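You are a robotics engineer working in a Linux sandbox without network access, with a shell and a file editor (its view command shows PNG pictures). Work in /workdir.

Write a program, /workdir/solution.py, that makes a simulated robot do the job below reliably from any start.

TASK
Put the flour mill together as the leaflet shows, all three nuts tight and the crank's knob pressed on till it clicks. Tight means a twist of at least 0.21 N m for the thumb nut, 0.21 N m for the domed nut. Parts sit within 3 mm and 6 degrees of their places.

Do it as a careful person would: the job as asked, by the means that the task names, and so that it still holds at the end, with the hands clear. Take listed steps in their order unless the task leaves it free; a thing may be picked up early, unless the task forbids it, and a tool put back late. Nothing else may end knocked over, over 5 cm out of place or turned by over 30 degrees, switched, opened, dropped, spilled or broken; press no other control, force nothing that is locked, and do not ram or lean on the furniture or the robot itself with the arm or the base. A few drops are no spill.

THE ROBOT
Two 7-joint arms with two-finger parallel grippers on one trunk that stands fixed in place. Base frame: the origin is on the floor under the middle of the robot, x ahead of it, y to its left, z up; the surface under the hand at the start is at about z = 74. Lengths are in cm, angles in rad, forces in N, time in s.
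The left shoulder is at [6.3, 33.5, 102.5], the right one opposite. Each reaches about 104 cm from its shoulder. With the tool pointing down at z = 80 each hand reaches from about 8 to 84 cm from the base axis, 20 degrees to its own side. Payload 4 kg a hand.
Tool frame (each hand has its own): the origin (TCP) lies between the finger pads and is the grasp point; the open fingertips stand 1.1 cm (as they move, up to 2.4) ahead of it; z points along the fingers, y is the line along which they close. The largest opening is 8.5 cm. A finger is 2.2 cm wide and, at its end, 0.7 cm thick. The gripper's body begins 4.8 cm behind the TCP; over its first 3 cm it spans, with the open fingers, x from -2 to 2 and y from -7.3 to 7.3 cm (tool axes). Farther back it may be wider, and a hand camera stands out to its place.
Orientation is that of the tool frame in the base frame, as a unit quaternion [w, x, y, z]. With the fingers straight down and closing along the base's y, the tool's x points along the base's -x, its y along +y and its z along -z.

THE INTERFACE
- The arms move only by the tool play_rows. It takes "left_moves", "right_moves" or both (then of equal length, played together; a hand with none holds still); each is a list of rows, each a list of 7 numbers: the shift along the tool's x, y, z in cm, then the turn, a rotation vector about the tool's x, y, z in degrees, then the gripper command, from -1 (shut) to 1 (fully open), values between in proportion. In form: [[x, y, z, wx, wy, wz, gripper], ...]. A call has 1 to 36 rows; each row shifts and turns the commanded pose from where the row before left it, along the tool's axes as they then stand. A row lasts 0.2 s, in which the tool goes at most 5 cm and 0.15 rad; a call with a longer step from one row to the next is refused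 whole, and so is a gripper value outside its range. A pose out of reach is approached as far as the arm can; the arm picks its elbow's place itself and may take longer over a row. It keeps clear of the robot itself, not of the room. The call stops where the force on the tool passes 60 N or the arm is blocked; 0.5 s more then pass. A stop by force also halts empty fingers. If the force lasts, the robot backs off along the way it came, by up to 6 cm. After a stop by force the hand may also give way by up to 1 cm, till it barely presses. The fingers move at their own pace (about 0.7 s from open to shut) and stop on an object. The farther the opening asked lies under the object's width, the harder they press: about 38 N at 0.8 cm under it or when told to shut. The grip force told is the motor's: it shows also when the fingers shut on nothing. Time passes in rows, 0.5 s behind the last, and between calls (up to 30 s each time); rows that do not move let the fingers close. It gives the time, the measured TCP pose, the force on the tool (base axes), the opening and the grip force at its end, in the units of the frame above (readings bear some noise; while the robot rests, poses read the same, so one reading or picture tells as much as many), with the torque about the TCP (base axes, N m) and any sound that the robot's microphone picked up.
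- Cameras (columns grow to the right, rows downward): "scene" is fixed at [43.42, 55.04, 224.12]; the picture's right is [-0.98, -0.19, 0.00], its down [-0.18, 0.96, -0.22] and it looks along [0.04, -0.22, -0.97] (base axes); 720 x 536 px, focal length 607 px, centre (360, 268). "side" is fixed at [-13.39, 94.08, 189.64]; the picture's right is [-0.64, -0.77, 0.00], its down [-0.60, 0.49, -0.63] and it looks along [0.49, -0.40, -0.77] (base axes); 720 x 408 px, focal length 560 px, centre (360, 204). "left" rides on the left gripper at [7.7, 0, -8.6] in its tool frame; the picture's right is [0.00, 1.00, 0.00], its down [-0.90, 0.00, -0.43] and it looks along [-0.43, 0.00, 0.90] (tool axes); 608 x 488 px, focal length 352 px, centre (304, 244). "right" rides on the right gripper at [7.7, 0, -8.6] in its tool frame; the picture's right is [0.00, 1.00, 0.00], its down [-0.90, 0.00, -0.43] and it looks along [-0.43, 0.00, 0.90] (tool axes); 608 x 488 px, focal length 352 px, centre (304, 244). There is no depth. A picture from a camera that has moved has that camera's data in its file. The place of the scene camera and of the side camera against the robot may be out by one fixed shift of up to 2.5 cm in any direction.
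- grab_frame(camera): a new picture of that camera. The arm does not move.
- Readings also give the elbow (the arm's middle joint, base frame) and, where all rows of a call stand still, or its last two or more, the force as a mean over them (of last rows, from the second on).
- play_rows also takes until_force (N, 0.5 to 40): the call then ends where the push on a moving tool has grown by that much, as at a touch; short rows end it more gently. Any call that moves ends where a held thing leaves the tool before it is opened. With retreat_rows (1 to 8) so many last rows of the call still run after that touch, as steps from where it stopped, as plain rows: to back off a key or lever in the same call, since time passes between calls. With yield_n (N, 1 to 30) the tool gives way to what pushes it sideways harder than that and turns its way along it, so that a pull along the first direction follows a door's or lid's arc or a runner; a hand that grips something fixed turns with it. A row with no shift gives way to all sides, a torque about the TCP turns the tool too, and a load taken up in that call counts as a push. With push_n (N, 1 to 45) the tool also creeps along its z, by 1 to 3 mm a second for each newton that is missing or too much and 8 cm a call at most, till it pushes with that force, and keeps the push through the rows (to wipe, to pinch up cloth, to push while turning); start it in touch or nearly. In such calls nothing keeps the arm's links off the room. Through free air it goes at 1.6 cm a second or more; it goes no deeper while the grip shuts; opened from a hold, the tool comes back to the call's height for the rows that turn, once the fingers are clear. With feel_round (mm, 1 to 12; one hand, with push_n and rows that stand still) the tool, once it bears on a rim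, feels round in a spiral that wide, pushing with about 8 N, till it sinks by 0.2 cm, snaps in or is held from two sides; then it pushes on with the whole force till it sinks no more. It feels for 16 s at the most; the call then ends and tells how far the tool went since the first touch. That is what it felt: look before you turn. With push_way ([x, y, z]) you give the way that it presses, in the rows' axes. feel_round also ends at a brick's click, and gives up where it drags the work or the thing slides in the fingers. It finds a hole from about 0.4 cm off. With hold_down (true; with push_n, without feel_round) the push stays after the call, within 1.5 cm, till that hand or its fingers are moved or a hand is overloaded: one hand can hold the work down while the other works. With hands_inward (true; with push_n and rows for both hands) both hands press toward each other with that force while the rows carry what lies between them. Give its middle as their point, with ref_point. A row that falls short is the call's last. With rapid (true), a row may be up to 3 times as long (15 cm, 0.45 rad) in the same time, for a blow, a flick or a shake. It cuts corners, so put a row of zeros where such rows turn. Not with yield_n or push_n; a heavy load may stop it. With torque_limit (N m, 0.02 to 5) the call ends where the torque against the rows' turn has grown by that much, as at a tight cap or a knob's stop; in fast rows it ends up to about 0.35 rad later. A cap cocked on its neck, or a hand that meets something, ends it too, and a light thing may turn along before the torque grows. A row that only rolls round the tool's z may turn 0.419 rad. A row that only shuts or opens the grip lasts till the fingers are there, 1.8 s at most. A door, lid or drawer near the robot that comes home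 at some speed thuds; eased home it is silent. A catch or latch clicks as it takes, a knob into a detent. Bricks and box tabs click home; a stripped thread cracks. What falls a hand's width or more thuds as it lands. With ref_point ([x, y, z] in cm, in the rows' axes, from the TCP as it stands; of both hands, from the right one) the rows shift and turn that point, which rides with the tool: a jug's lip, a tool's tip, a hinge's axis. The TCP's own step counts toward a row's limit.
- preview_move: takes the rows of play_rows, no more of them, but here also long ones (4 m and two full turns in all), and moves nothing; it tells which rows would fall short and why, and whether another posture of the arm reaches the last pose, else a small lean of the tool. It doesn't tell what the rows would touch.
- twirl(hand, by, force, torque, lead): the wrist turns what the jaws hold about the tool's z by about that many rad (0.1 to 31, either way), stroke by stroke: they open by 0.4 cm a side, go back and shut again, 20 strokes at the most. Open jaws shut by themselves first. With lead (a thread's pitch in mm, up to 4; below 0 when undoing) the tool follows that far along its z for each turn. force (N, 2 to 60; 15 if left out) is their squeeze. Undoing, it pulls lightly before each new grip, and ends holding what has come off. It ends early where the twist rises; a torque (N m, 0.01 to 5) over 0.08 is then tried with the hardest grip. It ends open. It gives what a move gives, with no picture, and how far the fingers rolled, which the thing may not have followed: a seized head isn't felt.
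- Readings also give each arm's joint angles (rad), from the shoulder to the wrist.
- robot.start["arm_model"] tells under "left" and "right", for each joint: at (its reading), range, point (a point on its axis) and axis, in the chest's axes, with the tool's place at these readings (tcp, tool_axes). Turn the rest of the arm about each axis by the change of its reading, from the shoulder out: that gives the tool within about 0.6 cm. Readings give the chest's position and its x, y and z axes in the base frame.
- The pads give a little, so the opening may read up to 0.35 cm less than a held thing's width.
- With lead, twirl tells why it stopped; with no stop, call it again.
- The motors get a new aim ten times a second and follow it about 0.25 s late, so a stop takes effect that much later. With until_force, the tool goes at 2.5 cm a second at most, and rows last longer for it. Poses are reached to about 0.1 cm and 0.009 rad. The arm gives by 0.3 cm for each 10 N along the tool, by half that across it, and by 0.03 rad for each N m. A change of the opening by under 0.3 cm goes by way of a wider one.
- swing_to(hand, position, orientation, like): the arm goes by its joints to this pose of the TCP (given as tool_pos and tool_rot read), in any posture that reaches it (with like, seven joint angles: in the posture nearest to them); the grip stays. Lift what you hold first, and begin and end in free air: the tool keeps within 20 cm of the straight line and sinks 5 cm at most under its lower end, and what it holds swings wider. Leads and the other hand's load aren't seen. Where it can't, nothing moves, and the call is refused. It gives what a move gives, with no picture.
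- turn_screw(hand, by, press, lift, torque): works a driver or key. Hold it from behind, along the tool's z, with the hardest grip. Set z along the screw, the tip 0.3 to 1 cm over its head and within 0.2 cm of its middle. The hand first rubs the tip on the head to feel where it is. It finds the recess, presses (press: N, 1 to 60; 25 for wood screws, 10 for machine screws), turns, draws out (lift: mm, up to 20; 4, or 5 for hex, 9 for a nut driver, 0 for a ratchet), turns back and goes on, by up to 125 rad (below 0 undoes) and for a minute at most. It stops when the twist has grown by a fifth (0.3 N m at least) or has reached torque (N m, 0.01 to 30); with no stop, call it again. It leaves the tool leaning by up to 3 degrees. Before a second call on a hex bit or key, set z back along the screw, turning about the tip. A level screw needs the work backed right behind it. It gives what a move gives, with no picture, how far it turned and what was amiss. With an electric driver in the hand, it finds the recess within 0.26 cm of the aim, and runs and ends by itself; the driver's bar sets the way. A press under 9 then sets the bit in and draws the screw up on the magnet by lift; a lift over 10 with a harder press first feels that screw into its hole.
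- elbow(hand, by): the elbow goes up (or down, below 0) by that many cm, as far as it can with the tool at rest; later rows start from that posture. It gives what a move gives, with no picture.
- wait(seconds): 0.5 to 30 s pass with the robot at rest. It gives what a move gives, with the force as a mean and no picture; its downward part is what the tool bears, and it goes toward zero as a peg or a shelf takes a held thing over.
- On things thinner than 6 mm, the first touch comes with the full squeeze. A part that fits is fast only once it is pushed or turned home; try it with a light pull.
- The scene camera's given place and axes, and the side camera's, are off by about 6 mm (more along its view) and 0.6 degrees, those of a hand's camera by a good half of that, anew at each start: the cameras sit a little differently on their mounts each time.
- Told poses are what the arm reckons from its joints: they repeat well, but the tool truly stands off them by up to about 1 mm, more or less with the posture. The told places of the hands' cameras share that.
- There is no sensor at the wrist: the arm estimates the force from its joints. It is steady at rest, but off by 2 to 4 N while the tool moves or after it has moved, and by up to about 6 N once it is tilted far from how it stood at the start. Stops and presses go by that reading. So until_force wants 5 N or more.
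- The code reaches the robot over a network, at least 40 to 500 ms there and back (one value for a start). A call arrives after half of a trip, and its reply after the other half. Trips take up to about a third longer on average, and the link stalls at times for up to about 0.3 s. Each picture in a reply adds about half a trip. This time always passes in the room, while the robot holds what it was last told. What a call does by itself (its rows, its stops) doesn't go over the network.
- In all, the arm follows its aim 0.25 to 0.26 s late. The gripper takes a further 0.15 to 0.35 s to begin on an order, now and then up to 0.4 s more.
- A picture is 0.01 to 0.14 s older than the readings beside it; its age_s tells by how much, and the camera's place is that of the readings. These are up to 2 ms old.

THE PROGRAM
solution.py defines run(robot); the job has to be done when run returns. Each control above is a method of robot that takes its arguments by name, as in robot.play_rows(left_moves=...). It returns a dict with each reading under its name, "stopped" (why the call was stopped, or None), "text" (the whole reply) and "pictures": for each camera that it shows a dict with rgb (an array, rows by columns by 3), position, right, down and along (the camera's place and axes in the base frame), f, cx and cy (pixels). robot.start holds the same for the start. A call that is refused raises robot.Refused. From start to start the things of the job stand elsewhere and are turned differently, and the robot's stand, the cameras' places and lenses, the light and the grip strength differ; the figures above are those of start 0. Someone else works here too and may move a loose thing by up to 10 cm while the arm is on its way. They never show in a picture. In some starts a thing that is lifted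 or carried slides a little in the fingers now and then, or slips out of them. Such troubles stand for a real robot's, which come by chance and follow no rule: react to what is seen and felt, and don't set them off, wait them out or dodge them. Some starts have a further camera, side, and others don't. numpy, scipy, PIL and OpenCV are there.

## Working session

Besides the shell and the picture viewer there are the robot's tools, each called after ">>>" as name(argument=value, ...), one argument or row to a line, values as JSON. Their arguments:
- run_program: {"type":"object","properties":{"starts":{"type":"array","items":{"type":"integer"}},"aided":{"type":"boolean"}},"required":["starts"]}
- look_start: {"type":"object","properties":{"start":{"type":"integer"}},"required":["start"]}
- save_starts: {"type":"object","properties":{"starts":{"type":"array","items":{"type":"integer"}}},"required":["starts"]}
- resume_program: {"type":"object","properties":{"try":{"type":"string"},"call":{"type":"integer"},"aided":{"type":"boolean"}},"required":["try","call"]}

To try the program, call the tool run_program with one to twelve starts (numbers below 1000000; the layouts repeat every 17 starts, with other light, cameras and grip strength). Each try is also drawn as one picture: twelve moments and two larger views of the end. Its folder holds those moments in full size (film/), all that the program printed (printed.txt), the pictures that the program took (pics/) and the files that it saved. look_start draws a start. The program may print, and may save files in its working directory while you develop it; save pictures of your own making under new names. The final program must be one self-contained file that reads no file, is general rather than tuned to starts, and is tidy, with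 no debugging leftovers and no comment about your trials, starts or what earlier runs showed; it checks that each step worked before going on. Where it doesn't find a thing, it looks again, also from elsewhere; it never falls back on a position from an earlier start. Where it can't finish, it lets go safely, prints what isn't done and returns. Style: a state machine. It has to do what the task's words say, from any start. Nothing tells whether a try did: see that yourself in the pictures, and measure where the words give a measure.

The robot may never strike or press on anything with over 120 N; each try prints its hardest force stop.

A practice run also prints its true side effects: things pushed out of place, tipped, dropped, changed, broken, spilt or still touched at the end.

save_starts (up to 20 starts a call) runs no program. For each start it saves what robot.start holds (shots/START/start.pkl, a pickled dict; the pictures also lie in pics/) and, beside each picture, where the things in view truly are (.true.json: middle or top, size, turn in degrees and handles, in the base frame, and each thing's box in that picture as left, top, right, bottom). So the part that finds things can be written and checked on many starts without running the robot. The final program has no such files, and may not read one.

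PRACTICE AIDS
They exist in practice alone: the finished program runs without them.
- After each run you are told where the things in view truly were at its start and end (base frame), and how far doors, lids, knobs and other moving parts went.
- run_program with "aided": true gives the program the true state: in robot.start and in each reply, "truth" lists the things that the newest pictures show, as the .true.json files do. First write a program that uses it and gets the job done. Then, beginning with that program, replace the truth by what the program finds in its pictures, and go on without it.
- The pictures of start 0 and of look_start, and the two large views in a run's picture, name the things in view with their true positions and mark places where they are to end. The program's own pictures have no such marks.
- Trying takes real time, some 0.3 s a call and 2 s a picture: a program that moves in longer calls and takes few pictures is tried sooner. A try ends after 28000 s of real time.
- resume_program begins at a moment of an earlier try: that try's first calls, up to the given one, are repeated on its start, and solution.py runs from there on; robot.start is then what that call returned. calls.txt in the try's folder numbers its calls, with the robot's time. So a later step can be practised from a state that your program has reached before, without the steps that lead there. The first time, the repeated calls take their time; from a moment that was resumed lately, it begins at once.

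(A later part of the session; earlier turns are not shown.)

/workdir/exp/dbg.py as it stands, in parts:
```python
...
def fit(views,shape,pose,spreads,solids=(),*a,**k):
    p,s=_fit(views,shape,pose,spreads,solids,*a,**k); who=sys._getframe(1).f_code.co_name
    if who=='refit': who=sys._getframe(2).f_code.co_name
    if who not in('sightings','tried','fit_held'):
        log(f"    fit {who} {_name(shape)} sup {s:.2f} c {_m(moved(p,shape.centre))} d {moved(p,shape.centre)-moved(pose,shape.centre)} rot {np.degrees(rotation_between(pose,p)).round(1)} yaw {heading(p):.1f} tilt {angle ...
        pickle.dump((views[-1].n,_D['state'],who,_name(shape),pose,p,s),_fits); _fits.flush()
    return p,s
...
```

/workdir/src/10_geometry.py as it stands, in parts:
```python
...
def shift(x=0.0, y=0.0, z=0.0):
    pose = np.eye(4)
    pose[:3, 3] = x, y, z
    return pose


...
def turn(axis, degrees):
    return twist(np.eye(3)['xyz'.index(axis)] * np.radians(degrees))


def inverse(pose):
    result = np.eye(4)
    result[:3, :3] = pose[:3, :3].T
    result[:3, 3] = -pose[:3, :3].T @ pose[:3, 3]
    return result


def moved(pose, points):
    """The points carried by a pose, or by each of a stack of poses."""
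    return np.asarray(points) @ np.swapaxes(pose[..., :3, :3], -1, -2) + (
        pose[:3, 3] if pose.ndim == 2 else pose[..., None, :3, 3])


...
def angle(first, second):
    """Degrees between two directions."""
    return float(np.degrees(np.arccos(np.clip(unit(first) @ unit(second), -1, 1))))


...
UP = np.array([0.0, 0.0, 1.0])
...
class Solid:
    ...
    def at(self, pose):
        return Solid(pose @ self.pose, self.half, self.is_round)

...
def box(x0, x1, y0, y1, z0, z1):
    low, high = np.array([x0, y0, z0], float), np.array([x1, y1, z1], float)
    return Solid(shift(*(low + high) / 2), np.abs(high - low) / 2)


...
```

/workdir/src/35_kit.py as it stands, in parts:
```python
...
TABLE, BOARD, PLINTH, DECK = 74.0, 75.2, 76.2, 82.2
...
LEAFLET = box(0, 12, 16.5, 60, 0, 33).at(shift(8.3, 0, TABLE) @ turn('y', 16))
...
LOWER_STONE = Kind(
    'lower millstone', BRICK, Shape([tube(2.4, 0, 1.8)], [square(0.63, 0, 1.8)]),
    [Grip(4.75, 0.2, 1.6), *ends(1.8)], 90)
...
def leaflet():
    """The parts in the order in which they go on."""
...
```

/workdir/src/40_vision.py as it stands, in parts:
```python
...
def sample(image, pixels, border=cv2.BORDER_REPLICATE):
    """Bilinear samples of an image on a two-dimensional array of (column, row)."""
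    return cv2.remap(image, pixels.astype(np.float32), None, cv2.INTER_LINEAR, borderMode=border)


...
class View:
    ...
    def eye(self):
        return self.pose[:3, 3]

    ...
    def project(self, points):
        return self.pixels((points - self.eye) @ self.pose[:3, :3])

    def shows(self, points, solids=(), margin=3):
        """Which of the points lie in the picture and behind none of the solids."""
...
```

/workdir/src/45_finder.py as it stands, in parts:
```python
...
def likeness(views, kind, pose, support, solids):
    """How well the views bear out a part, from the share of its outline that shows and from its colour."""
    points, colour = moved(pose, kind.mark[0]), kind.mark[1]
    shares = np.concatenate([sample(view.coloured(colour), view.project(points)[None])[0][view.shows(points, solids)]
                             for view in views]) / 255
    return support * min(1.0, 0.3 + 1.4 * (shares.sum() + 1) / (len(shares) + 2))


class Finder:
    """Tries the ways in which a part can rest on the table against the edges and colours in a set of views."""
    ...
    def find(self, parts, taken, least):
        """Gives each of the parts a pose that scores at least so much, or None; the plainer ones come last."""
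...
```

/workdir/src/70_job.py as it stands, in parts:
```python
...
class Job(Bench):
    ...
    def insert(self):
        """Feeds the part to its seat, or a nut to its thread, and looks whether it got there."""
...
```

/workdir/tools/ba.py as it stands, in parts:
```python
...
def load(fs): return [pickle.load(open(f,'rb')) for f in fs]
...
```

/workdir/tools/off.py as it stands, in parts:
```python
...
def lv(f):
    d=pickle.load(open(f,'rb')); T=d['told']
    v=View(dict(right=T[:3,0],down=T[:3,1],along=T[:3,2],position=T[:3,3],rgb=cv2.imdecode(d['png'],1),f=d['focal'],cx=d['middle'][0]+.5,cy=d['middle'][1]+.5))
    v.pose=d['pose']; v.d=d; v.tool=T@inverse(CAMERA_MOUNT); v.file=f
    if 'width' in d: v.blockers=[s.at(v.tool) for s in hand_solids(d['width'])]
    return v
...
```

View /workdir/v/a.png

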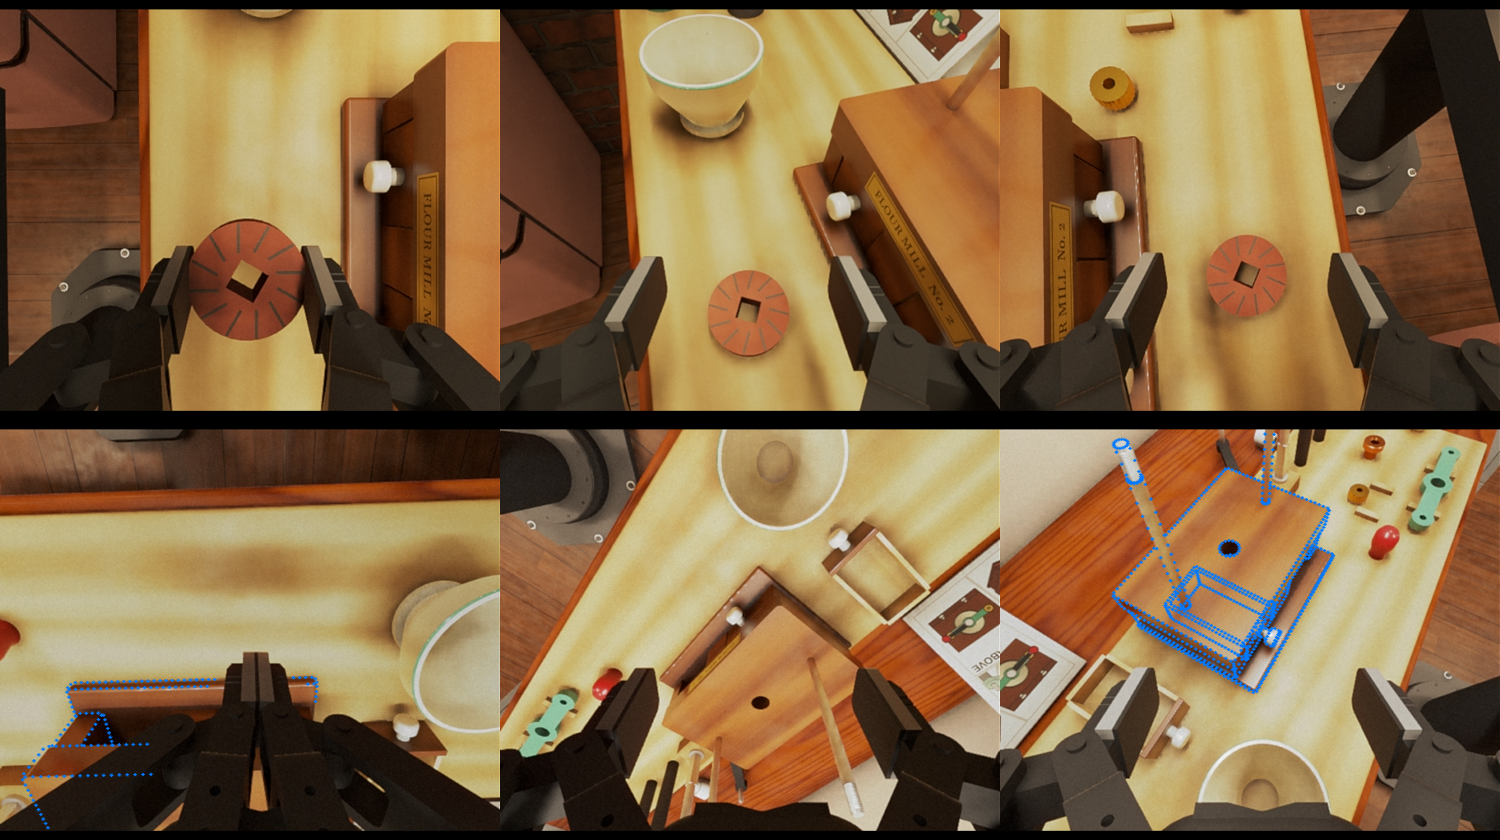

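```bash
cd /workdir && export OMP_NUM_THREADS=1 OPENBLAS_NUM_THREADS=1; cat > tools/c1.py <<'E'
import sys; sys.path.insert(0,'/workdir/tools')
from off import *
def fits(r):
    F=[]
    try:
        f=open(r+'/fits.pkl','rb')
        while 1: F.append(pickle.load(f))
    except Exception: pass
    return F
if __name__=='__main__':
  D=[]
  for r in sorted(glob.glob('runs/01[2-9]_start*')):
    S=sorted(glob.glob(r+'/s0*.pkl'))
    if not S: continue
    s=pickle.load(open(S[0],'rb')); parts=leaflet()
    for p,q in zip(parts,s['poses']): p.pose=q
    base=[box(-6.3,6.3,-9.7,9.7,BOARD,DECK-.1).at(s['mill']),LEAFLET.at(s['tray'])]
    tray=moved(s['tray'],np.array([(x,y,BOARD) for x in np.arange(-20,6,1.) for y in np.arange(-42,43,1.) if abs(y)>11 or x<-10]))
    def add(v,n,kind,pose,sol,tag):
        pts=moved(pose,kind.mark[0]); sh=v.shows(pts,sol)
        if sh.mean()<.5: return
        im=cv2.blur(v.rgb,(3,3)); px=sample(im,v.project(pts[sh])[None])[0]; t=tray[v.shows(tray,sol)]
        D.append((r[5:],n,v.d['tag'][0],kind.name,tag,px,np.median(sample(im,v.project(t)[None])[0],0) if len(t)>30 else None))
    for n in range(1,21):
        v=lv(f'{r}/v{n:03d}.pkl')
        if 'survey' not in v.d['tag']: break
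        v.pose=v.told@s['corr'][v.d['tag'][0]=='r']
        for p in parts:
            if p.pose is not None and np.linalg.norm((p.centre-v.eye)[:2])<1.0*(v.eye[2]-76): add(v,n,p.kind,p.pose,base+[x for q in parts if q is not p for x in q.solids],'s')
    last={}
    for x in fits(r):
        if x[1]=='approach' and x[2]=='measure' and x[6]>.45: last[x[0]]=x
    for n,x in last.items(): add(lv(f'{r}/v{n:03d}.pkl'),n,globals()[x[3]],x[5],base,'a')
  pickle.dump(D,open('v/colours.pkl','wb'))
E
time python tools/c1.py; cat > tools/c2.py <<'E'
import sys; sys.path.insert(0,'/workdir/tools')
from off import *
D=pickle.load(open('v/colours.pkl','rb')); K={p.kind.name:p.kind for p in leaflet()}
def hsv(px):
    t=cv2.cvtColor(np.float32(px).reshape(1,-1,3)/255,cv2.COLOR_RGB2HSV)[0]; t[:,0]=(t[:,0]+30)%360-30; return t
def share(px,col): t=hsv(px); return np.any([np.all((t>=lo)&(t<=hi),1) for lo,hi in col],0).mean()
if __name__=='__main__':
  for name,k in K.items():
    for tag in 'sa':
        E=[d for d in D if d[3]==name and d[4]==tag]; s=np.array([share(d[5],k.mark[1]) for d in E]); M=np.array([np.median(hsv(d[5]),0) for d in E])
        if len(E): print(f'{name[:9]:9}',tag,len(E),'share pct1,5,25,50',np.percentile(s,[1,5,25,50]).round(2),'<.25:',f'{(s<.25).mean():.2f}','H',np.percentile(M[:,0],[1,50,99]).round(0),'S',np.percentile(M[:,1],[1,50,99]).round(2),'V',np.percentile(M[:,2],[1,50,99]).round(2))
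E
python tools/c2.py
```

```text
drawer    s 662 share pct1,5,25,50 [0.83 1.   1.   1.  ] <.25: 0.00 H [ 17.  39. 197.] S [0.01 0.09 0.31] V [0.68 0.85 1.  ]
drawer    a 205 share pct1,5,25,50 [0.5  0.67 1.   1.  ] <.25: 0.00 H [30. 39. 53.] S [0.06 0.22 0.42] V [0.5  0.74 0.94]
bearing   s 217 share pct1,5,25,50 [0.07 0.13 0.53 0.79] <.25: 0.11 H [21. 28. 42.] S [0.15 0.78 0.88] V [0.49 0.78 1.  ]
bearing   a 67 share pct1,5,25,50 [0.16 0.19 0.46 0.85] <.25: 0.09 H [19. 24. 44.] S [0.28 0.83 0.97] V [0.28 0.6  0.93]
spindle   s 383 share pct1,5,25,50 [0.14 0.21 0.4  0.59] <.25: 0.09 H [24. 31. 39.] S [0.36 0.58 0.66] V [0.47 0.68 0.9 ]
spindle   a 44 share pct1,5,25,50 [0.18 0.32 0.62 0.81] <.25: 0.05 H [25. 29. 36.] S [0.39 0.61 0.66] V [0.47 0.63 0.84]
lower mil s 134 share pct1,5,25,50 [0.71 0.91 0.98 1.  ] <.25: 0.00 H [13. 15. 18.] S [0.66 0.72 0.77] V [0.34 0.56 0.91]
lower mil a 62 share pct1,5,25,50 [0.02 0.42 0.83 0.9 ] <.25: 0.05 H [13. 15. 21.] S [0.62 0.71 0.77] V [0.32 0.61 0.93]
feed worm s 155 share pct1,5,25,50 [0.79 0.85 0.96 0.99] <.25: 0.00 H [21. 32. 53.] S [0.03 0.36 0.52] V [0.4  0.67 0.97]
feed worm a 44 share pct1,5,25,50 [0.65 0.76 0.83 0.97] <.25: 0.00 H [ 16.  32. 111.] S [0.01 0.19 0.55] V [0.35 0.77 1.  ]
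upper mil s 159 share pct1,5,25,50 [0.95 0.98 0.99 1.  ] <.25: 0.00 H [24. 29. 37.] S [0.17 0.27 0.39] V [0.2  0.35 0.56]
upper mil a 54 share pct1,5,25,50 [0.67 0.91 0.99 0.99] <.25: 0.00 H [24. 29. 36.] S [0.17 0.28 0.52] V [0.14 0.31 0.59]
stone cas s 211 share pct1,5,25,50 [0.56 0.67 0.83 0.93] <.25: 0.00 H [ 41.  57. 107.] S [0.32 0.46 0.63] V [0.28 0.42 0.72]
stone cas a 54 share pct1,5,25,50 [0.48 0.53 0.69 0.89] <.25: 0.00 H [ 39.  64. 115.] S [0.28 0.42 0.69] V [0.2  0.47 0.76]
hopper    s 258 share pct1,5,25,50 [0.85 0.94 0.99 1.  ] <.25: 0.00 H [32. 39. 48.] S [0.27 0.47 0.62] V [0.57 0.74 0.98]
hopper    a 53 share pct1,5,25,50 [0.88 0.91 0.96 1.  ] <.25: 0.00 H [28. 36. 42.] S [0.18 0.53 0.69] V [0.29 0.66 0.91]
pillar    s 547 share pct1,5,25,50 [0.49 0.81 0.97 0.99] <.25: 0.00 H [25. 29. 33.] S [0.38 0.63 0.71] V [0.13 0.22 0.52]
pillar    a 76 share pct1,5,25,50 [0.49 0.79 0.97 0.99] <.25: 0.00 H [25. 29. 33.] S [0.32 0.64 0.72] V [0.16 0.24 0.47]
bridge ba s 165 share pct1,5,25,50 [0.93 0.98 1.   1.  ] <.25: 0.00 H [ 76. 111. 137.] S [0.14 0.27 0.35] V [0.51 0.71 0.92]
bridge ba a 46 share pct1,5,25,50 [0.99 0.99 1.   1.  ] <.25: 0.00 H [ 90. 115. 134.] S [0.18 0.28 0.38] V [0.49 0.69 0.95]
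bush      s 274 share pct1,5,25,50 [0.53 0.63 0.79 0.91] <.25: 0.00 H [27. 36. 60.] S [0.03 0.19 0.48] V [0.57 0.81 1.  ]
bush      a 61 share pct1,5,25,50 [0.36 0.6  0.73 0.89] <.25: 0.02 H [28. 37. 45.] S [0.11 0.27 0.49] V [0.53 0.71 0.99]
thumb nut s 597 share pct1,5,25,50 [0.21 0.47 0.77 0.91] <.25: 0.02 H [27. 38. 60.] S [0.06 0.8  0.94] V [0.39 0.77 1.  ]
thumb nut a 126 share pct1,5,25,50 [0.1  0.57 0.82 0.89] <.25: 0.02 H [27. 36. 56.] S [0.13 0.8  0.97] V [0.24 0.7  1.  ]
crank     s 329 share pct1,5,25,50 [0.7  0.79 0.89 0.93] <.25: 0.00 H [24. 30. 38.] S [0.22 0.32 0.47] V [0.19 0.32 0.55]
crank     a 92 share pct1,5,25,50 [0.55 0.64 0.9  0.94] <.25: 0.00 H [24. 30. 36.] S [0.21 0.32 0.59] V [0.11 0.28 0.5 ]
domed nut s 255 share pct1,5,25,50 [0.37 0.53 0.78 0.83] <.25: 0.01 H [24. 30. 36.] S [0.31 0.43 0.71] V [0.39 0.58 0.76]
domed nut a 74 share pct1,5,25,50 [0.52 0.61 0.73 0.82] <.25: 0.00 H [25. 32. 35.] S [0.29 0.44 0.67] V [0.43 0.53 0.97]
knob      s 268 share pct1,5,25,50 [0.82 0.85 0.89 0.93] <.25: 0.00 H [3. 5. 8.] S [0.74 0.86 0.91] V [0.53 0.77 0.97]
knob      a 51 share pct1,5,25,50 [0.87 0.89 0.94 0.97] <.25: 0.00 H [4. 4. 5.] S [0.82 0.87 0.9 ] V [0.45 0.7  0.92]
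real	1m45.336s
user	1m44.502s
sys	0m0.466s
```

```bash
cd /workdir && export OMP_NUM_THREADS=1 OPENBLAS_NUM_THREADS=1; awk '/lies the other way up/{f=1} f' runs/015_start205/log.txt | head -90 | grep -E "look|seen|SETB" | awk '{printf "%s %s|",$1,$2}'; echo; ls runs/015_start205/s0*; cat > tools/c3.py <<'E'
import sys; sys.path.insert(0,'/workdir/tools')
from off import *
r='runs/015_start205'; s=pickle.load(open(sorted(glob.glob(r+'/s0*.pkl'))[6],'rb')); parts=leaflet()
for p,q,f in zip(parts,s['poses'],s['fitted']): p.pose=q; p.fitted=f
views=[lv(f'{r}/v{n:03d}.pkl') for n in range(80,99)]
loose=[p for p in parts if not p.fitted]; taken=[x for p in parts if p.fitted for x in p.solids]
F=Finder(views,s['tray'],[box(-6.3,6.3,-9.7,9.7,BOARD,DECK-.1).at(s['mill']),LEAFLET.at(s['tray'])])
sg=Finder.sightings
def s2(self,parts,taken):
    R=sg(self,parts,taken); k=parts[0].kind
    print(k.name,*[f"{sc:.2f} {moved(inverse(s['mill'])@q,k.shape.centre).round(1)} t{angle(q[:3,2],UP):.0f} |" for sc,q in sorted(R,key=lambda x:-x[0])[:3]]); return R
Finder.sightings=s2
F.find(loose,taken,.25)
row=np.abs(F.spots-[-15,0,0])[:,:2].sum(1).argmin(); print(F.choice[row]+80,F.valid[row])
P=s['mill']@shift(-15,.07,75.2)@turn('z',60); ims=[]
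for i in F.choice[row]:
    v=views[i]; p,su=fit([v],LOWER_STONE.shape,P,(.3,.3,.05,1,1,10)); px=sample(cv2.blur(v.rgb,(3,3)),v.project(moved(p,LOWER_STONE.shape.core))[None])
    print(i+80,su,likeness([v],LOWER_STONE,p,su,()),np.median(cv2.cvtColor(np.float32(px)/255,cv2.COLOR_RGB2HSV)[0],0))
E
python tools/c3.py
```

```text
!! SETBACK|look v76|look v77|look v78|look v79|seen lower|look v80|look v81|look v82|look v83|look v84|look v85|look v86|look v87|look v88|look v89|look v90|look v91|look v92|look v93|look v94|look v95|look v96|look v97|look v98|seen lower|seen domed|!! SETBACK|look v99|look v100|look v101|look v102|seen lower|look v103|look v104|look v105|look v106|look v107|look v108|look v109|
runs/015_start205/s0052.pkl
runs/015_start205/s0085.pkl
runs/015_start205/s0118.pkl
runs/015_start205/s0142.pkl
runs/015_start205/s0164.pkl
runs/015_start205/s0185.pkl
runs/015_start205/s0203.pkl
runs/015_start205/s0270.pkl
runs/015_start205/s0548.pkl
bridge bar 0.73 [-16.5 -28.   76.5] t1 | 0.20 [-16.1 -35.7  76.5] t0 | 0.13 [-16.5 -29.8  76.5] t0 |
hopper 0.83 [-13.8  18.   78.7] t0 | 0.18 [-22.8  34.7  78.7] t0 |
crank 0.68 [ 9.1  4.3 75.8] t0 | 0.35 [ 9.2  4.4 75.8] t1 | 0.16 [ 8.1 39.6 76.9] t1 |
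pillar 0.74 [  2.7 -31.3  81.1] t0 | 0.68 [  2.7 -24.5  81.1] t0 | 0.19 [-6.4 45.1 79.9] t0 |
stone case 0.78 [-15.8  41.6  77.9] t1 |
lower millstone 0.22 [-11.   46.4  75.6] t12 | 0.21 [-9.9 45.1 77.2] t96 | 0.21 [-11.2  47.   76.1] t88 |
upper millstone 0.85 [-5.8 36.5 76. ] t0 | 0.13 [ 8.4 48.6 75.9] t31 | 0.12 [ 8.1 37.7 77.6] t90 |
knob 0.71 [  9.  -26.1  76.2] t0 | 0.62 [  8.9 -26.1  76.2] t6 | 0.44 [  9.  -26.1  76.2] t179 |
bush 0.59 [ -1.8 -42.7  76.8] t1 | 0.53 [ -1.8 -42.7  76.8] t3 | 0.40 [-6.4 45.3 75.5] t0 |
feed worm 0.49 [-6.3 45.5 75.5] t0 | 0.42 [-6.4 45.4 75.6] t4 | 0.42 [-6.4 45.4 75.6] t4 |
thumb nut 0.76 [  7.  -35.   75.9] t0 | 0.74 [ -7.3 -13.6  75.9] t0 | 0.69 [  7.  -35.   75.9] t4 |
domed nut 0.42 [ -4.5 -36.   76.4] t0 | 0.37 [ -4.5 -36.1  76.3] t7 | 0.32 [ -4.5 -36.   76.1] t170 |
[94 90 84 82] [ True  True  True  True]
94 0.8384843740314313 0.2592681946018241 [21.913  0.644  0.678]
90 0.7080332197949796 0.22290551719663118 [23.771  0.619  0.831]
84 0.733227249468734 0.24232063402463092 [21.6    0.628  0.825]
82 0.7579079843649991 0.3579465661688061 [20.712  0.635  0.759]
```

```bash
cd /workdir && export OMP_NUM_THREADS=1 OPENBLAS_NUM_THREADS=1; cat > tools/c4.py <<'E'
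from c2 import *
for name in ('bearing','thumb nut','bush','domed nut','spindle','lower millstone','drawer'):
    E=[d for d in D if d[3]==name and share(d[5],K[name].mark[1])<(.6 if name=='drawer' else .3 if name in('spindle','bearing') else .42)]
    if not E: continue
    P=np.vstack([hsv(d[5]) for d in E]); col=K[name].mark[1]; P=P[~np.any([np.all((P>=lo)&(P<=hi),1) for lo,hi in col],0)]
    print(name,len(E),'starts',len({d[0] for d in E}),'missed px pct 10,30,50,70,90: H',np.percentile(P[:,0],[10,30,50,70,90]).round(0),'S',np.percentile(P[:,1],[10,30,50,70,90]).round(2),'V',np.percentile(P[:,2],[10,30,50,70,90]).round(2))
    for d in E[::max(1,len(E)//6)][:6]: print('     ',d[0],d[1],d[4],np.median(hsv(d[5]),0).round(2),round(share(d[5],col),2))
names=['bearing','thumb nut','bush','domed nut','feed worm','knob','lower millstone','upper millstone']
for a in names: print(f'{a[:9]:9} colour on',*[f"{b[:5]} {np.percentile([share(d[5],K[a].colour) for d in D if d[3]==b],[50,90]).round(1)}" for b in names])
E
python tools/c4.py; for f in runs/01[2-5]*/log.txt; do awk -v f=$f '/^SEARCH/{n=$2" "$3; m=-1; s=0} /fit find_started/{s=1} /likeness/&&s{if($2>m)m=$2} (/found|SETBACK/)&&s{print substr(f,6,12),n,m,$0; s=0}' $f; done | sed -E 's/ +/ /g; s/found [a-z ]*//; s/array//' | awk '$4>0.2' | cut -c1-100
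```

```text
bearing 35 starts 21 missed px pct 10,30,50,70,90: H [28. 35. 37. 40. 42.] S [0.35 0.52 0.62 0.67 0.74] V [0.6  0.76 0.8  0.84 0.89]
      012_start19 19 s [36.83  0.58  0.85] 0.05
      012_start27 30 a [38.88  0.41  0.89] 0.19
      013_start21 45 a [32.93  0.31  0.76] 0.18
      014_start34 14 s [40.88  0.55  0.87] 0.16
      014_start44 39 a [55.11  0.42  1.  ] 0.15
      014_start48 14 s [28.8   0.66  0.64] 0.26
thumb nut 30 starts 16 missed px pct 10,30,50,70,90: H [23. 29. 36. 42. 46.] S [0.27 0.38 0.54 0.67 0.95] V [0.36 0.73 0.85 0.91 0.98]
      012_start1 1 s [39.48  0.48  0.88] 0.02
      012_start26 1 s [45.28  0.65  0.96] 0.09
      012_start27 19 s [24.46  0.97  0.34] 0.29
      012_start30 15 s [45.72  0.69  0.95] 0.27
      013_start9 13 s [42.63  0.38  0.83] 0.39
      014_start44 20 s [25.14  0.97  0.32] 0.29
bush 1 starts 1 missed px pct 10,30,50,70,90: H [27. 27. 28. 28. 29.] S [0.56 0.57 0.59 0.6  0.62] V [0.39 0.45 0.53 0.54 0.55]
      013_start32 35 a [27.67  0.58  0.51] 0.11
domed nut 4 starts 2 missed px pct 10,30,50,70,90: H [21. 22. 24. 27. 30.] S [0.6  0.68 0.73 0.8  0.87] V [0.55 0.61 0.66 0.7  0.78]
      014_start40 14 s [26.82  0.68  0.63] 0.41
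      015_start720 12 s [23.64  0.64  0.64] 0.33
      015_start720 14 s [25.62  0.73  0.66] 0.1
      015_start720 16 s [24.71  0.72  0.66] 0.14
spindle 54 starts 20 missed px pct 10,30,50,70,90: H [24. 28. 31. 33. 39.] S [0.52 0.56 0.6  0.63 0.67] V [0.68 0.73 0.78 0.84 0.9 ]
      012_start19 13 s [30.93  0.59  0.75] 0.28
      013_start21 4 s [34.39  0.56  0.71] 0.23
      014_start39 17 s [30.92  0.61  0.8 ] 0.16
      015_start101 17 s [39.25  0.46  0.78] 0.29
      015_start514 2 s [31.57  0.57  0.89] 0.21
      015_start617 13 s [31.95  0.61  0.81] 0.08
lower millstone 4 starts 4 missed px pct 10,30,50,70,90: H [19. 20. 21. 22. 23.] S [0.55 0.6  0.63 0.65 0.67] V [0.69 0.74 0.77 0.83 0.88]
      012_start25 43 a [19.47  0.66  0.76] 0.17
      014_start37 77 a [19.24  0.6   0.8 ] 0.41
      015_start205 44 a [21.62  0.65  0.74] 0.0
      015_start617 47 a [21.22  0.63  0.86] 0.03
drawer 8 starts 4 missed px pct 10,30,50,70,90: H [26. 29. 36. 38. 39.] S [0.33 0.34 0.52 0.61 0.69] V [0.48 0.59 0.62 0.64 0.78]
      012_start33 6 s [27.52  0.69  0.62] 0.0
      012_start33 11 s [28.18  0.34  0.79] 0.5
      013_start10 229 a [38.88  0.33  0.62] 0.5
      013_start10 247 a [38.56  0.34  0.57] 0.33
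      013_start10 274 a [38.65  0.34  0.57] 0.5
      013_start10 301 a [38.75  0.33  0.6 ] 0.5
bearing   colour on beari [0.8 1. ] thumb [0.7 1. ] bush [0.4 0.8] domed [0.1 0.2] feed  [0.1 0.6] knob [0. 0.] lower [0. 0.] upper [0. 0.]
thumb nut colour on beari [0.2 0.7] thumb [0.9 1. ] bush [0.4 0.8] domed [0.  0.1] feed  [0.1 0.6] knob [0. 0.] lower [0. 0.] upper [0. 0.]
bush      colour on beari [0.  0.3] thumb [0.  0.9] bush [0.9 1. ] domed [0.6 0.7] feed  [0.8 0.9] knob [0. 0.] lower [0. 0.] upper [0.8 1. ]
domed nut colour on beari [0.  0.4] thumb [0.  0.9] bush [1. 1.] domed [0.8 0.9] feed  [1. 1.] knob [0. 0.] lower [0. 0.] upper [1. 1.]
feed worm colour on beari [0.  0.4] thumb [0.  0.9] bush [1. 1.] domed [0.8 0.9] feed  [1. 1.] knob [0. 0.] lower [0. 0.] upper [1. 1.]
knob      colour on beari [0. 0.] thumb [0. 0.] bush [0. 0.] domed [0. 0.] feed  [0. 0.] knob [0.9 1. ] lower [0. 0.] upper [0. 0.]
lower mil colour on beari [0. 0.] thumb [0. 0.] bush [0. 0.] domed [0. 0.] feed  [0. 0.] knob [0.1 0.2] lower [1. 1.] upper [0. 0.]
upper mil colour on beari [0. 0.] thumb [0. 0.] bush [0.2 0.6] domed [0.6 0.8] feed  [0.5 0.9] knob [0. 0.] lower [0. 0.] upper [1. 1.]
014_start37/ domed nut 0.54 (([ 0.09, -0.05, 99.9 ]), 0)
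014_start44/ feed worm 0.60 (([ 0.05, -0.04, 86.72]), 1)
014_start47/ feed worm 0.47 (([-0.05, -0.01, 86.86]), 1)
015_start411 lower millstone 0.73 (([ 0.06, -0.01, 84.29]), 1)
015_start823 drawer cpu 0.38 (([-2.41, 4.69, 77.97]), 0)
015_start823 drawer cpu 0.40 (([-2.39, 4.68, 77.96]), 0)
015_start823 drawer cpu 0.36 (([ 0.2 , 17.11, 76.95]), 0)
```

```bash
cd /workdir && wc -l src/*.py && cat src/00_head.py src/35_kit.py
```

```text
    18 src/00_head.py
   147 src/10_geometry.py
    83 src/20_chain.py
   139 src/30_shapes.py
   248 src/35_kit.py
   221 src/40_vision.py
   226 src/45_finder.py
   299 src/50_hand.py
   139 src/60_planner.py
   335 src/65_bench.py
   458 src/70_job.py
  2313 total
"""Assembles the flour mill in the order of its leaflet.

Lengths are in cm, forces in N, and angles in degrees except for joints and rotation vectors.
Poses are 4 x 4 matrices in the robot's base frame.
"""
import copy
import itertools
from collections import namedtuple
from enum import Enum, auto
from functools import cached_property

import cv2
import numpy as np
from scipy.spatial.transform import Rotation


class Setback(Exception):
    """A step did not go as planned."""


# ---------------------------------------------------------------- the kit and the room
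# In the mill's frame the origin lies on the floor under the spindle, and the drawers open toward -x.

TABLE, BOARD, PLINTH, DECK = 74.0, 75.2, 76.2, 82.2
ROD_Y, ROD_TOP, SLOT_Y, CRANK_ARM = 7.5, 96.78, 4.7, 9.5
LEAFLET = box(0, 12, 16.5, 60, 0, 33).at(shift(8.3, 0, TABLE) @ turn('y', 16))
LEAFLET_FOOT = box(8.5, 28, 16.8, 60, 70, 75)
ROOM = [box(-23.8, 28, -60, 60, 60, TABLE), box(27.5, 60, -150, 150, 0, 250), box(-30, 28, -150, -61, 0, 90.5),
        box(-20, 28, -150, -64, 0, 95), box(-130, -50, 29, 100, 0, 162), box(-130, 28, 88, 150, 0, 250),
        LEAFLET, LEAFLET_FOOT]
TRAY = Block(-21.48, 7.36, -43.87, 43.87, TABLE, BOARD)
STAND = Block(0.52, 4.9, -19.37, -14.98, BOARD, 77.37)
BASE = [Block(-6.53, 6.53, -9.98, 9.98, 79.75, DECK), Block(-6.3, 6.3, -9.73, 9.73, PLINTH - 0.1, 79.75),
        Block(-8.74, 6.3, -9.93, 9.93, BOARD, PLINTH - 0.1)]
RESTS = [Block(x0, x1, y - 0.5, y + 0.5, BOARD, 76) for x0, x1, rows
         in ((-11.9, -8.3, (-19, -25)), (-18.8, -14.4, (-23.5, -32.5))) for y in rows]
PEGS = [post(0.45, BOARD, top, x, y)
        for x, y, top in ((2.7, -39, 76.4), (-4, -39, 76.4), (2.7, -24.4, 77.7), (2.7, -31.3, 77.7))]
RODS = [Lathe((DECK, 0.387), (95.05, 0.387), (95.05, 0.314), (ROD_TOP, 0.314), pose=shift(y=y))
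        for y in (ROD_Y, -ROD_Y)]
OPENINGS = [tube(1, 80, DECK)] + [Block(-6.3, 4, y - 2.9, y + 2.9, PLINTH - 0.1, 79.75) for y in (SLOT_Y, -SLOT_Y)]
BODY = Shape([*BASE, *RODS], OPENINGS, 0.5)
MILL = Shape([*BASE, *RODS, TRAY, STAND], OPENINGS, 0.7)
HOLE = Shape([Block(-6.53, 6.53, -9.98, 9.98, -2.4, 0)], [tube(1, -2.2, 0)], 0.3)
ROD_TIP = Shape([Lathe((-5, 0.387), (-1.73, 0.387), (-1.73, 0.314), (0, 0.314))], step=0.1)
NUT_FOOT = Shape([tube(0.95, 0, 0.1)], [tube(0.37, 0, 0.1)], 0.1)
SUPPORTS = [TRAY, *RESTS, STAND, BASE[2], BASE[0]]


def ground_level(points):
    """The height of what a loose part would rest on, at points in the mill's frame."""
    level = np.full(len(points), TABLE, np.float32)
    for block in SUPPORTS:
        level[np.all((points[:, :2] > block.low[:2]) & (points[:, :2] < block.high[:2]), 1)] = block.high[2]
    return level


def tip_reach(opening):
    """How far the fingertips stand ahead of the TCP."""
    return float(np.sqrt(5.715 ** 2 - (opening / 2 - 0.49) ** 2) - 3.27)


# The tool's pose in the part's frame. Grasps of one family differ only by their spin about the part's axis.
# The line of closing may slope by up to the sine `slope`.
Grasp = namedtuple('Grasp', 'tool width cost family spin slope')
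# A grasp of this cost is too weak to fit a part with.
FETCH_ONLY = 7.0

# Colours, as lowest and highest (hue in degrees, saturation, value).
GLARE = [((-30, 0, 0.8), (330, 0.25, 1))]
PINE = [((33, 0.25, 0.55), (58, 0.72, 1))]
MAHOGANY = [((10, 0.7, 0.15), (27, 1, 1))]
WOOD = [((22, 0, 0), (60, 0.95, 1))]
DARK = [((22, 0, 0), (330, 0.85, 0.45)), ((-30, 0, 0), (330, 0.45, 0.75))]
GREEN = [((55, 0, 0), (330, 1, 1)), ((35, 0, 0), (55, 0.8, 0.6))]
WHITE = [((-30, 0, 0.55), (330, 0.33, 1)), ((27, 0, 0), (38, 0.5, 1))]
STEEL = [((-30, 0, 0), (330, 0.3, 1)), ((18, 0, 0), (40, 0.5, 1)), ((22, 0, 0), (36, 0.72, 0.65))]
BRONZE = [((19, 0.75, 0), (38, 1, 1)), ((30, 0.4, 0.9), (45, 1, 1))] + GLARE
BRASS = [((27, 0.72, 0), (60, 1, 1)), ((47, 0.2, 0.7), (62, 1, 1))] + GLARE
BRICK = [((8, 0.5, 0), (18.5, 0.88, 1))]
RED = [((-15, 0.4, 0), (12, 1, 1))]


class Grip:
    """A place where the pads can take a part: from the heights `low` up, or from `high` down if it is inverted.

    The tool's heading is one of `yaws` at the spot `at`, and the whole may be spun about the part's axis.
    """

    ALL_ROUND = range(0, 360, 15)

    def __init__(self, width, low, high=None, at=(0, 0), yaws=(0,), spins=ALL_ROUND,
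                 leans=(-35, -15, 0, 15, 25, 35, 55, 70), depths=(1.15, 0.45), cost=0.0, frame=np.eye(4)):
        self.width, self.grasps = width, []
        ends = [shift(z=low)] + ([] if high is None else [shift(z=high) @ turn('x', 180)])
        for (side, end), yaw, lean, depth in itertools.product(enumerate(ends), yaws, leans, depths):
            if lean == 0 and depth != depths[0]:
                continue
            rise = depth * np.cos(np.radians(lean)) + 1.1 * abs(np.sin(np.radians(lean)))
            tool = frame @ shift(*at) @ end @ shift(z=rise) @ aim(yaw, lean) @ shift(z=depth - tip_reach(width))
            price = cost + max(lean / 100, -lean / 12) + 1.5 * (depth != depths[0])
            self.grasps += [Grasp(turn('z', spin) @ tool, width, price, (self, side, yaw, lean, depth), spin,
                                  0.3 if len(spins) > 2 else 0.75) for spin in spins]


def flats(width, low, high=None, x=0.0, spins=(0,), **options):
    """A grip across two faces that run along x."""
    return Grip(width, low, high, (x, 0), (0, 180), spins, **{'depths': (1.15,), **options})


def faces(thickness, low, x):
    """A grip across the top and the bottom of a part that lies on its side."""
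    return flats(thickness, low, -low, x, leans=(0, 15, 35), cost=1, frame=shift(z=thickness / 2) @ turn('x', -90))


def ends(length):
    """Grips from end to end, to pull a lying part out of a tight spot."""
    return [Grip(length, low, yaws=(90, 270), leans=(0,), cost=4 + 2 * low, frame=shift(z=length / 2) @ turn('y', -90))
            for low in (-0.7, 0.05)]


class Kind:
    """A sort of part. Its origin lies in its foot, and z is up as it sits in the mill.

    period: the turn about z after which it looks the same, 0 if it is round
    lying: the turns that lay it on its side; reversible: whether it is the same upside down
    mark: points and their colour that tell it from a lookalike, if that is not simply its whole body
    """

    def __init__(self, name, colour, shape, grips, period=0, lying=(turn('y', 90),), reversible=False, mark=None):
        self.name, self.colour, self.shape, self.mark = name, colour, shape, mark or (shape.core, colour)
        self.grasps = [grasp for grip in grips for grasp in grip.grasps]
        self.period, self.lying, self.reversible = period, lying, reversible


ON_EITHER_SIDE = turn('x', 90), turn('x', -90)
DRAWER = Kind(
    'drawer', WOOD,
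    Shape([Block(-3.46, 5.75, -2.78, 2.78, 0, 3.1), Block(-3.96, -3.46, -2.8, 2.8, 0, 3.5),
           Lathe((0, 0.47), (0.95, 0.47), (0.95, 0.88), (1.8, 0.88), pose=shift(-3.96, 0, 1.92) @ turn('y', -90))],
          [Block(-3.46, 5.38, -2.4, 2.4, 0.44, 3.1)], 0.4),
    [flats(5.6, 1.0, 2.2, -2.3), flats(5.6, 1.7, x=-2.3, cost=1), flats(5.6, 1.0, 2.5, 2, cost=1), faces(3.1, 1, 0),
     flats(5.6, 0.5, x=-2.3, leans=(90,), cost=2),
     *(Grip(0.45, 1.5, at=(0.5, y), yaws=(0, 180), spins=(0,), depths=(1.15,), cost=2) for y in (2.59, -2.59))],
    360, (turn('y', 90), *ON_EITHER_SIDE),
    mark=(np.array([[x, y, 2.4] for x in (-5.5, -5.2) for y in (-0.4, 0, 0.4)]), WHITE))
BEARING = Kind(
    'bearing', BRONZE,
    Shape([Lathe((0, 0.98), (1.6, 0.98), (1.6, 1.54), (2.4, 1.54))], [Lathe((0, 0.63), (2.15, 0.63), (2.4, 0.78))]),
    [Grip(3.1, 1.72, 2.25), Grip(3.1, 0.6, cost=1), *ends(2.4)], lying=(turn('y', 68),))
SPINDLE = Kind(
    'spindle', STEEL,
    Shape([Lathe((0, 0.59), (2.2, 0.59), (2.2, 1.11), (2.6, 1.11)), square(0.58, 2.6, 7.1),
           tube(0.59, 7.1, 16.62), square(0.405, 16.62, 17.72), tube(0.3, 17.72, 19.2)], step=0.25),
    [Grip(1.18, 13.2, depths=(1.5,)), Grip(1.18, 8, leans=(-35, 55), depths=(-0.45, -1.0), cost=2),
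     Grip(1.18, 7.5, leans=(90,), depths=(0.5,), cost=2)],
    90, (turn('y', 92),))
LOWER_STONE = Kind(
    'lower millstone', BRICK, Shape([tube(2.4, 0, 1.8)], [square(0.63, 0, 1.8)]),
    [Grip(4.75, 0.2, 1.6), *ends(1.8)], 90)
WORM = Kind(
    'feed worm', STEEL, Shape([tube(1.13, 0, 3.0)], [square(0.63, 0, 3.0)]), [Grip(2.5, 0.4, 2.6), *ends(3)],
    90, reversible=True)
UPPER_STONE = Kind(
    'upper millstone', DARK, Shape([tube(2.4, 0, 1.5)], [tube(1.48, 0, 1.5)]), [Grip(4.75, 0.2, 1.4), *ends(1.5)],
    reversible=True)
CASE = Kind(
    'stone case', GREEN, Shape([tube(2.96, 0, 5.4)], [tube(2.5, 0, 5.4)], 0.3), [Grip(5.9, 2.3, 3.2), *ends(5.4)],
    reversible=True)
HOPPER = Kind(
    'hopper', WOOD,
    Shape([Lathe((0, 2.44), (0.65, 2.44), (0.65, 2.9), (1.15, 2.9), (1.15, 2.32), (5.2, 4.51), (7, 4.52))],
          [Lathe((0, 1.7), (1, 1.7), (5.3, 4.22), (7, 4.26))], 0.35),
    [Grip(0.35, 5.5, at=(0, 4.38), yaws=(0, 180), depths=(1.15,)),
     Grip(5.8, -0.3, 2.1, leans=(55, 70, 85), depths=(1.15,), cost=3)], lying=(turn('y', 70),))
PILLAR = Kind(
    'pillar', DARK, Shape([tube(1, 0, 11.8)], [tube(0.5, 0, 11.8)], 0.3),
    [Grip(2.0, 8.2, depths=(1.5,)), Grip(2.0, 6, 5.8, leans=(-35, 55), depths=(0.15, -0.25), cost=2),
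     Grip(2.0, 5.5, 6.3, leans=(90,), depths=(0.75,), cost=3)], reversible=True)
BRIDGE = Kind(
    'bridge bar', GREEN + GLARE,
    Shape([Block(-ROD_Y, ROD_Y, -1.11, 1.11, 0, 1), tube(2, 0, 1)] + [tube(1.4, 0, 1, x) for x in (ROD_Y, -ROD_Y)],
          [tube(1.03, 0, 1)] + [tube(0.47, 0, 1, x) for x in (ROD_Y, -ROD_Y)], 0.3),
    [flats(4.0, -0.3, leans=(0,)), flats(2.2, 0.15, x=3.3, spins=(0, 180), cost=-0.5), faces(1.0, 0.1, 0)],
    180, (turn('x', 90),), True)
BUSH = Kind(
    'bush', WHITE,
    Shape([Lathe((0, 0.97), (0.9, 0.97), (0.9, 1.36), (3.1, 1.36))], [Lathe((0, 0.62), (2.85, 0.62), (3.1, 0.79))]),
    [Grip(2.8, 1.15, 2.85), *ends(3.1)])
THUMB_NUT = Kind(
    'thumb nut', BRASS, Shape([Lathe((0, 0.9), (0.33, 0.9), (0.33, 1.33), (1.42, 1.33))], [tube(0.42, 0, 1.42)]),
    [Grip(2.75, 0.2, 1.2), *ends(1.4)])
CRANK = Kind(
    'crank', DARK,
    Shape([Block(0, CRANK_ARM, -0.8, 0.8, 0, 1.2), tube(1.29, 0, 1.2), tube(1.1, 0, 1.2, CRANK_ARM),
           Lathe((1.2, 0.39), (3.25, 0.39), (3.5, 0.25), pose=shift(CRANK_ARM))], [square(0.43, 0, 1.2)], 0.25),
    [flats(1.6, 0.15, 1.15, 4.0), flats(1.55, 0.15, x=6.5, cost=1), flats(2.55, 0.15, cost=2.5),
     flats(2.2, -0.6, 1.8, CRANK_ARM, leans=(85,), cost=3), faces(1.2, 0.1, 4.5),
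     Grip(0.75, 1.45, at=(CRANK_ARM, 0), yaws=(90, 270), spins=(0,), depths=(1.15,), cost=FETCH_ONLY)],
    360, (*ON_EITHER_SIDE, turn('y', 192)))
DOMED_NUT = Kind(
    'domed nut', STEEL,
    Shape([tube(0.93, 0, 0.4), Fluted(12, 0.035, (0.4, 1.38), (1.75, 1.38)),
           Lathe((1.65, 1.33), (1.85, 1.31), (2.05, 1.19), (2.25, 0.8), (2.42, 0.01))], [tube(0.33, 0, 1.4)], 0.15),
    [Grip(2.9, 0.25, 1.95, spins=range(15, 360, 30)), *ends(2.4)], 30,
    (turn('y', 90) @ turn('z', 15), turn('y', 158), turn('y', 158) @ turn('z', 15)))
KNOB = Kind(
    'knob', RED, Shape([Lathe((0, 1.08), (0.9, 1.08), (2.2, 1.44), (3.2, 1.44), (4.03, 1.0), (4.3, 0.01))]),
    [Grip(2.9, 1.2, 4.0), *ends(4.3)], lying=(turn('y', 90), turn('y', 79)))
DRAWER_PUSH = flats(0.0, 1.2, x=-6.86, leans=(0,))
CRANK_PIN = Grip(0.75, 0.25, leans=(55, 70, 85), depths=(0.9,))
NUTS = THUMB_NUT, DOMED_NUT
KEYED = LOWER_STONE, WORM, CRANK


class Part:
    """One step of the leaflet. The part goes to its seat against the direction `way`, over the length `stroke`."""

    def __init__(self, kind, seat, mouth, way=UP):
        self.kind, self.seat, self.way = kind, seat, np.array(way, float)
        self.stroke = mouth - seat[:3, 3] @ self.way
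        self.on_spindle = mouth == SPINDLE_TOP
        clear = self.way * (self.stroke + 1)
        self.lane = np.vstack([line(0 * UP, clear), line(clear, clear + (5 - 3.5 * self.way[2]) * UP)])
        self.pose = self.last_seen = None
        self.fitted, self.to_fasten = False, kind in (*NUTS, KNOB)
        self.missed_at, self.failed_grasps = [], []

    @property
    def solids(self):
        return [] if self.pose is None else [solid.at(self.pose) for solid in self.kind.shape.solids]

    @property
    def centre(self):
        return moved(self.pose, self.kind.shape.centre)

    def outline(self, pose):
        return moved(pose, thinned(self.kind.shape.points, 150))

    def doubts(self, pose):
        """How often the part was expected at this pose and was not there."""
        centre = shift(*self.kind.shape.centre)
        return sum(distance(pose @ centre, each @ centre) < 0.8 and angle(pose[:3, 2], each[:3, 2]) < 45
                   for each in self.missed_at)


SPINDLE_TOP, DRAWER_AJAR = 100.0, 4.55


def leaflet():
    """The parts in the order in which they go on."""
    return [*(Part(DRAWER, shift(-2.35 - DRAWER_AJAR, y, PLINTH), 12.3, (-1, 0, 0)) for y in (SLOT_Y, -SLOT_Y)),
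            Part(BEARING, shift(z=80.6), DECK),
            Part(SPINDLE, shift(z=80.8), 83.0),
            Part(LOWER_STONE, shift(z=83.4), SPINDLE_TOP),
            Part(WORM, shift(z=85.2), SPINDLE_TOP),
            Part(UPPER_STONE, shift(z=85.2), SPINDLE_TOP),
            Part(CASE, shift(z=DECK), SPINDLE_TOP),
            Part(HOPPER, shift(z=86.97), SPINDLE_TOP),
            *(Part(PILLAR, shift(0, y, DECK), ROD_TOP) for y in (ROD_Y, -ROD_Y)),
            Part(BRIDGE, shift(z=94.0) @ turn('z', 90), SPINDLE_TOP),
            Part(BUSH, shift(z=94.1), SPINDLE_TOP),
            *(Part(THUMB_NUT, shift(0, y, 95.0), ROD_TOP) for y in (ROD_Y, -ROD_Y)),
            Part(CRANK, shift(z=97.42) @ turn('z', -90), SPINDLE_TOP),
            Part(DOMED_NUT, shift(z=98.62), SPINDLE_TOP),
            Part(KNOB, shift(0, -CRANK_ARM, 98.62), 100.92)]
```

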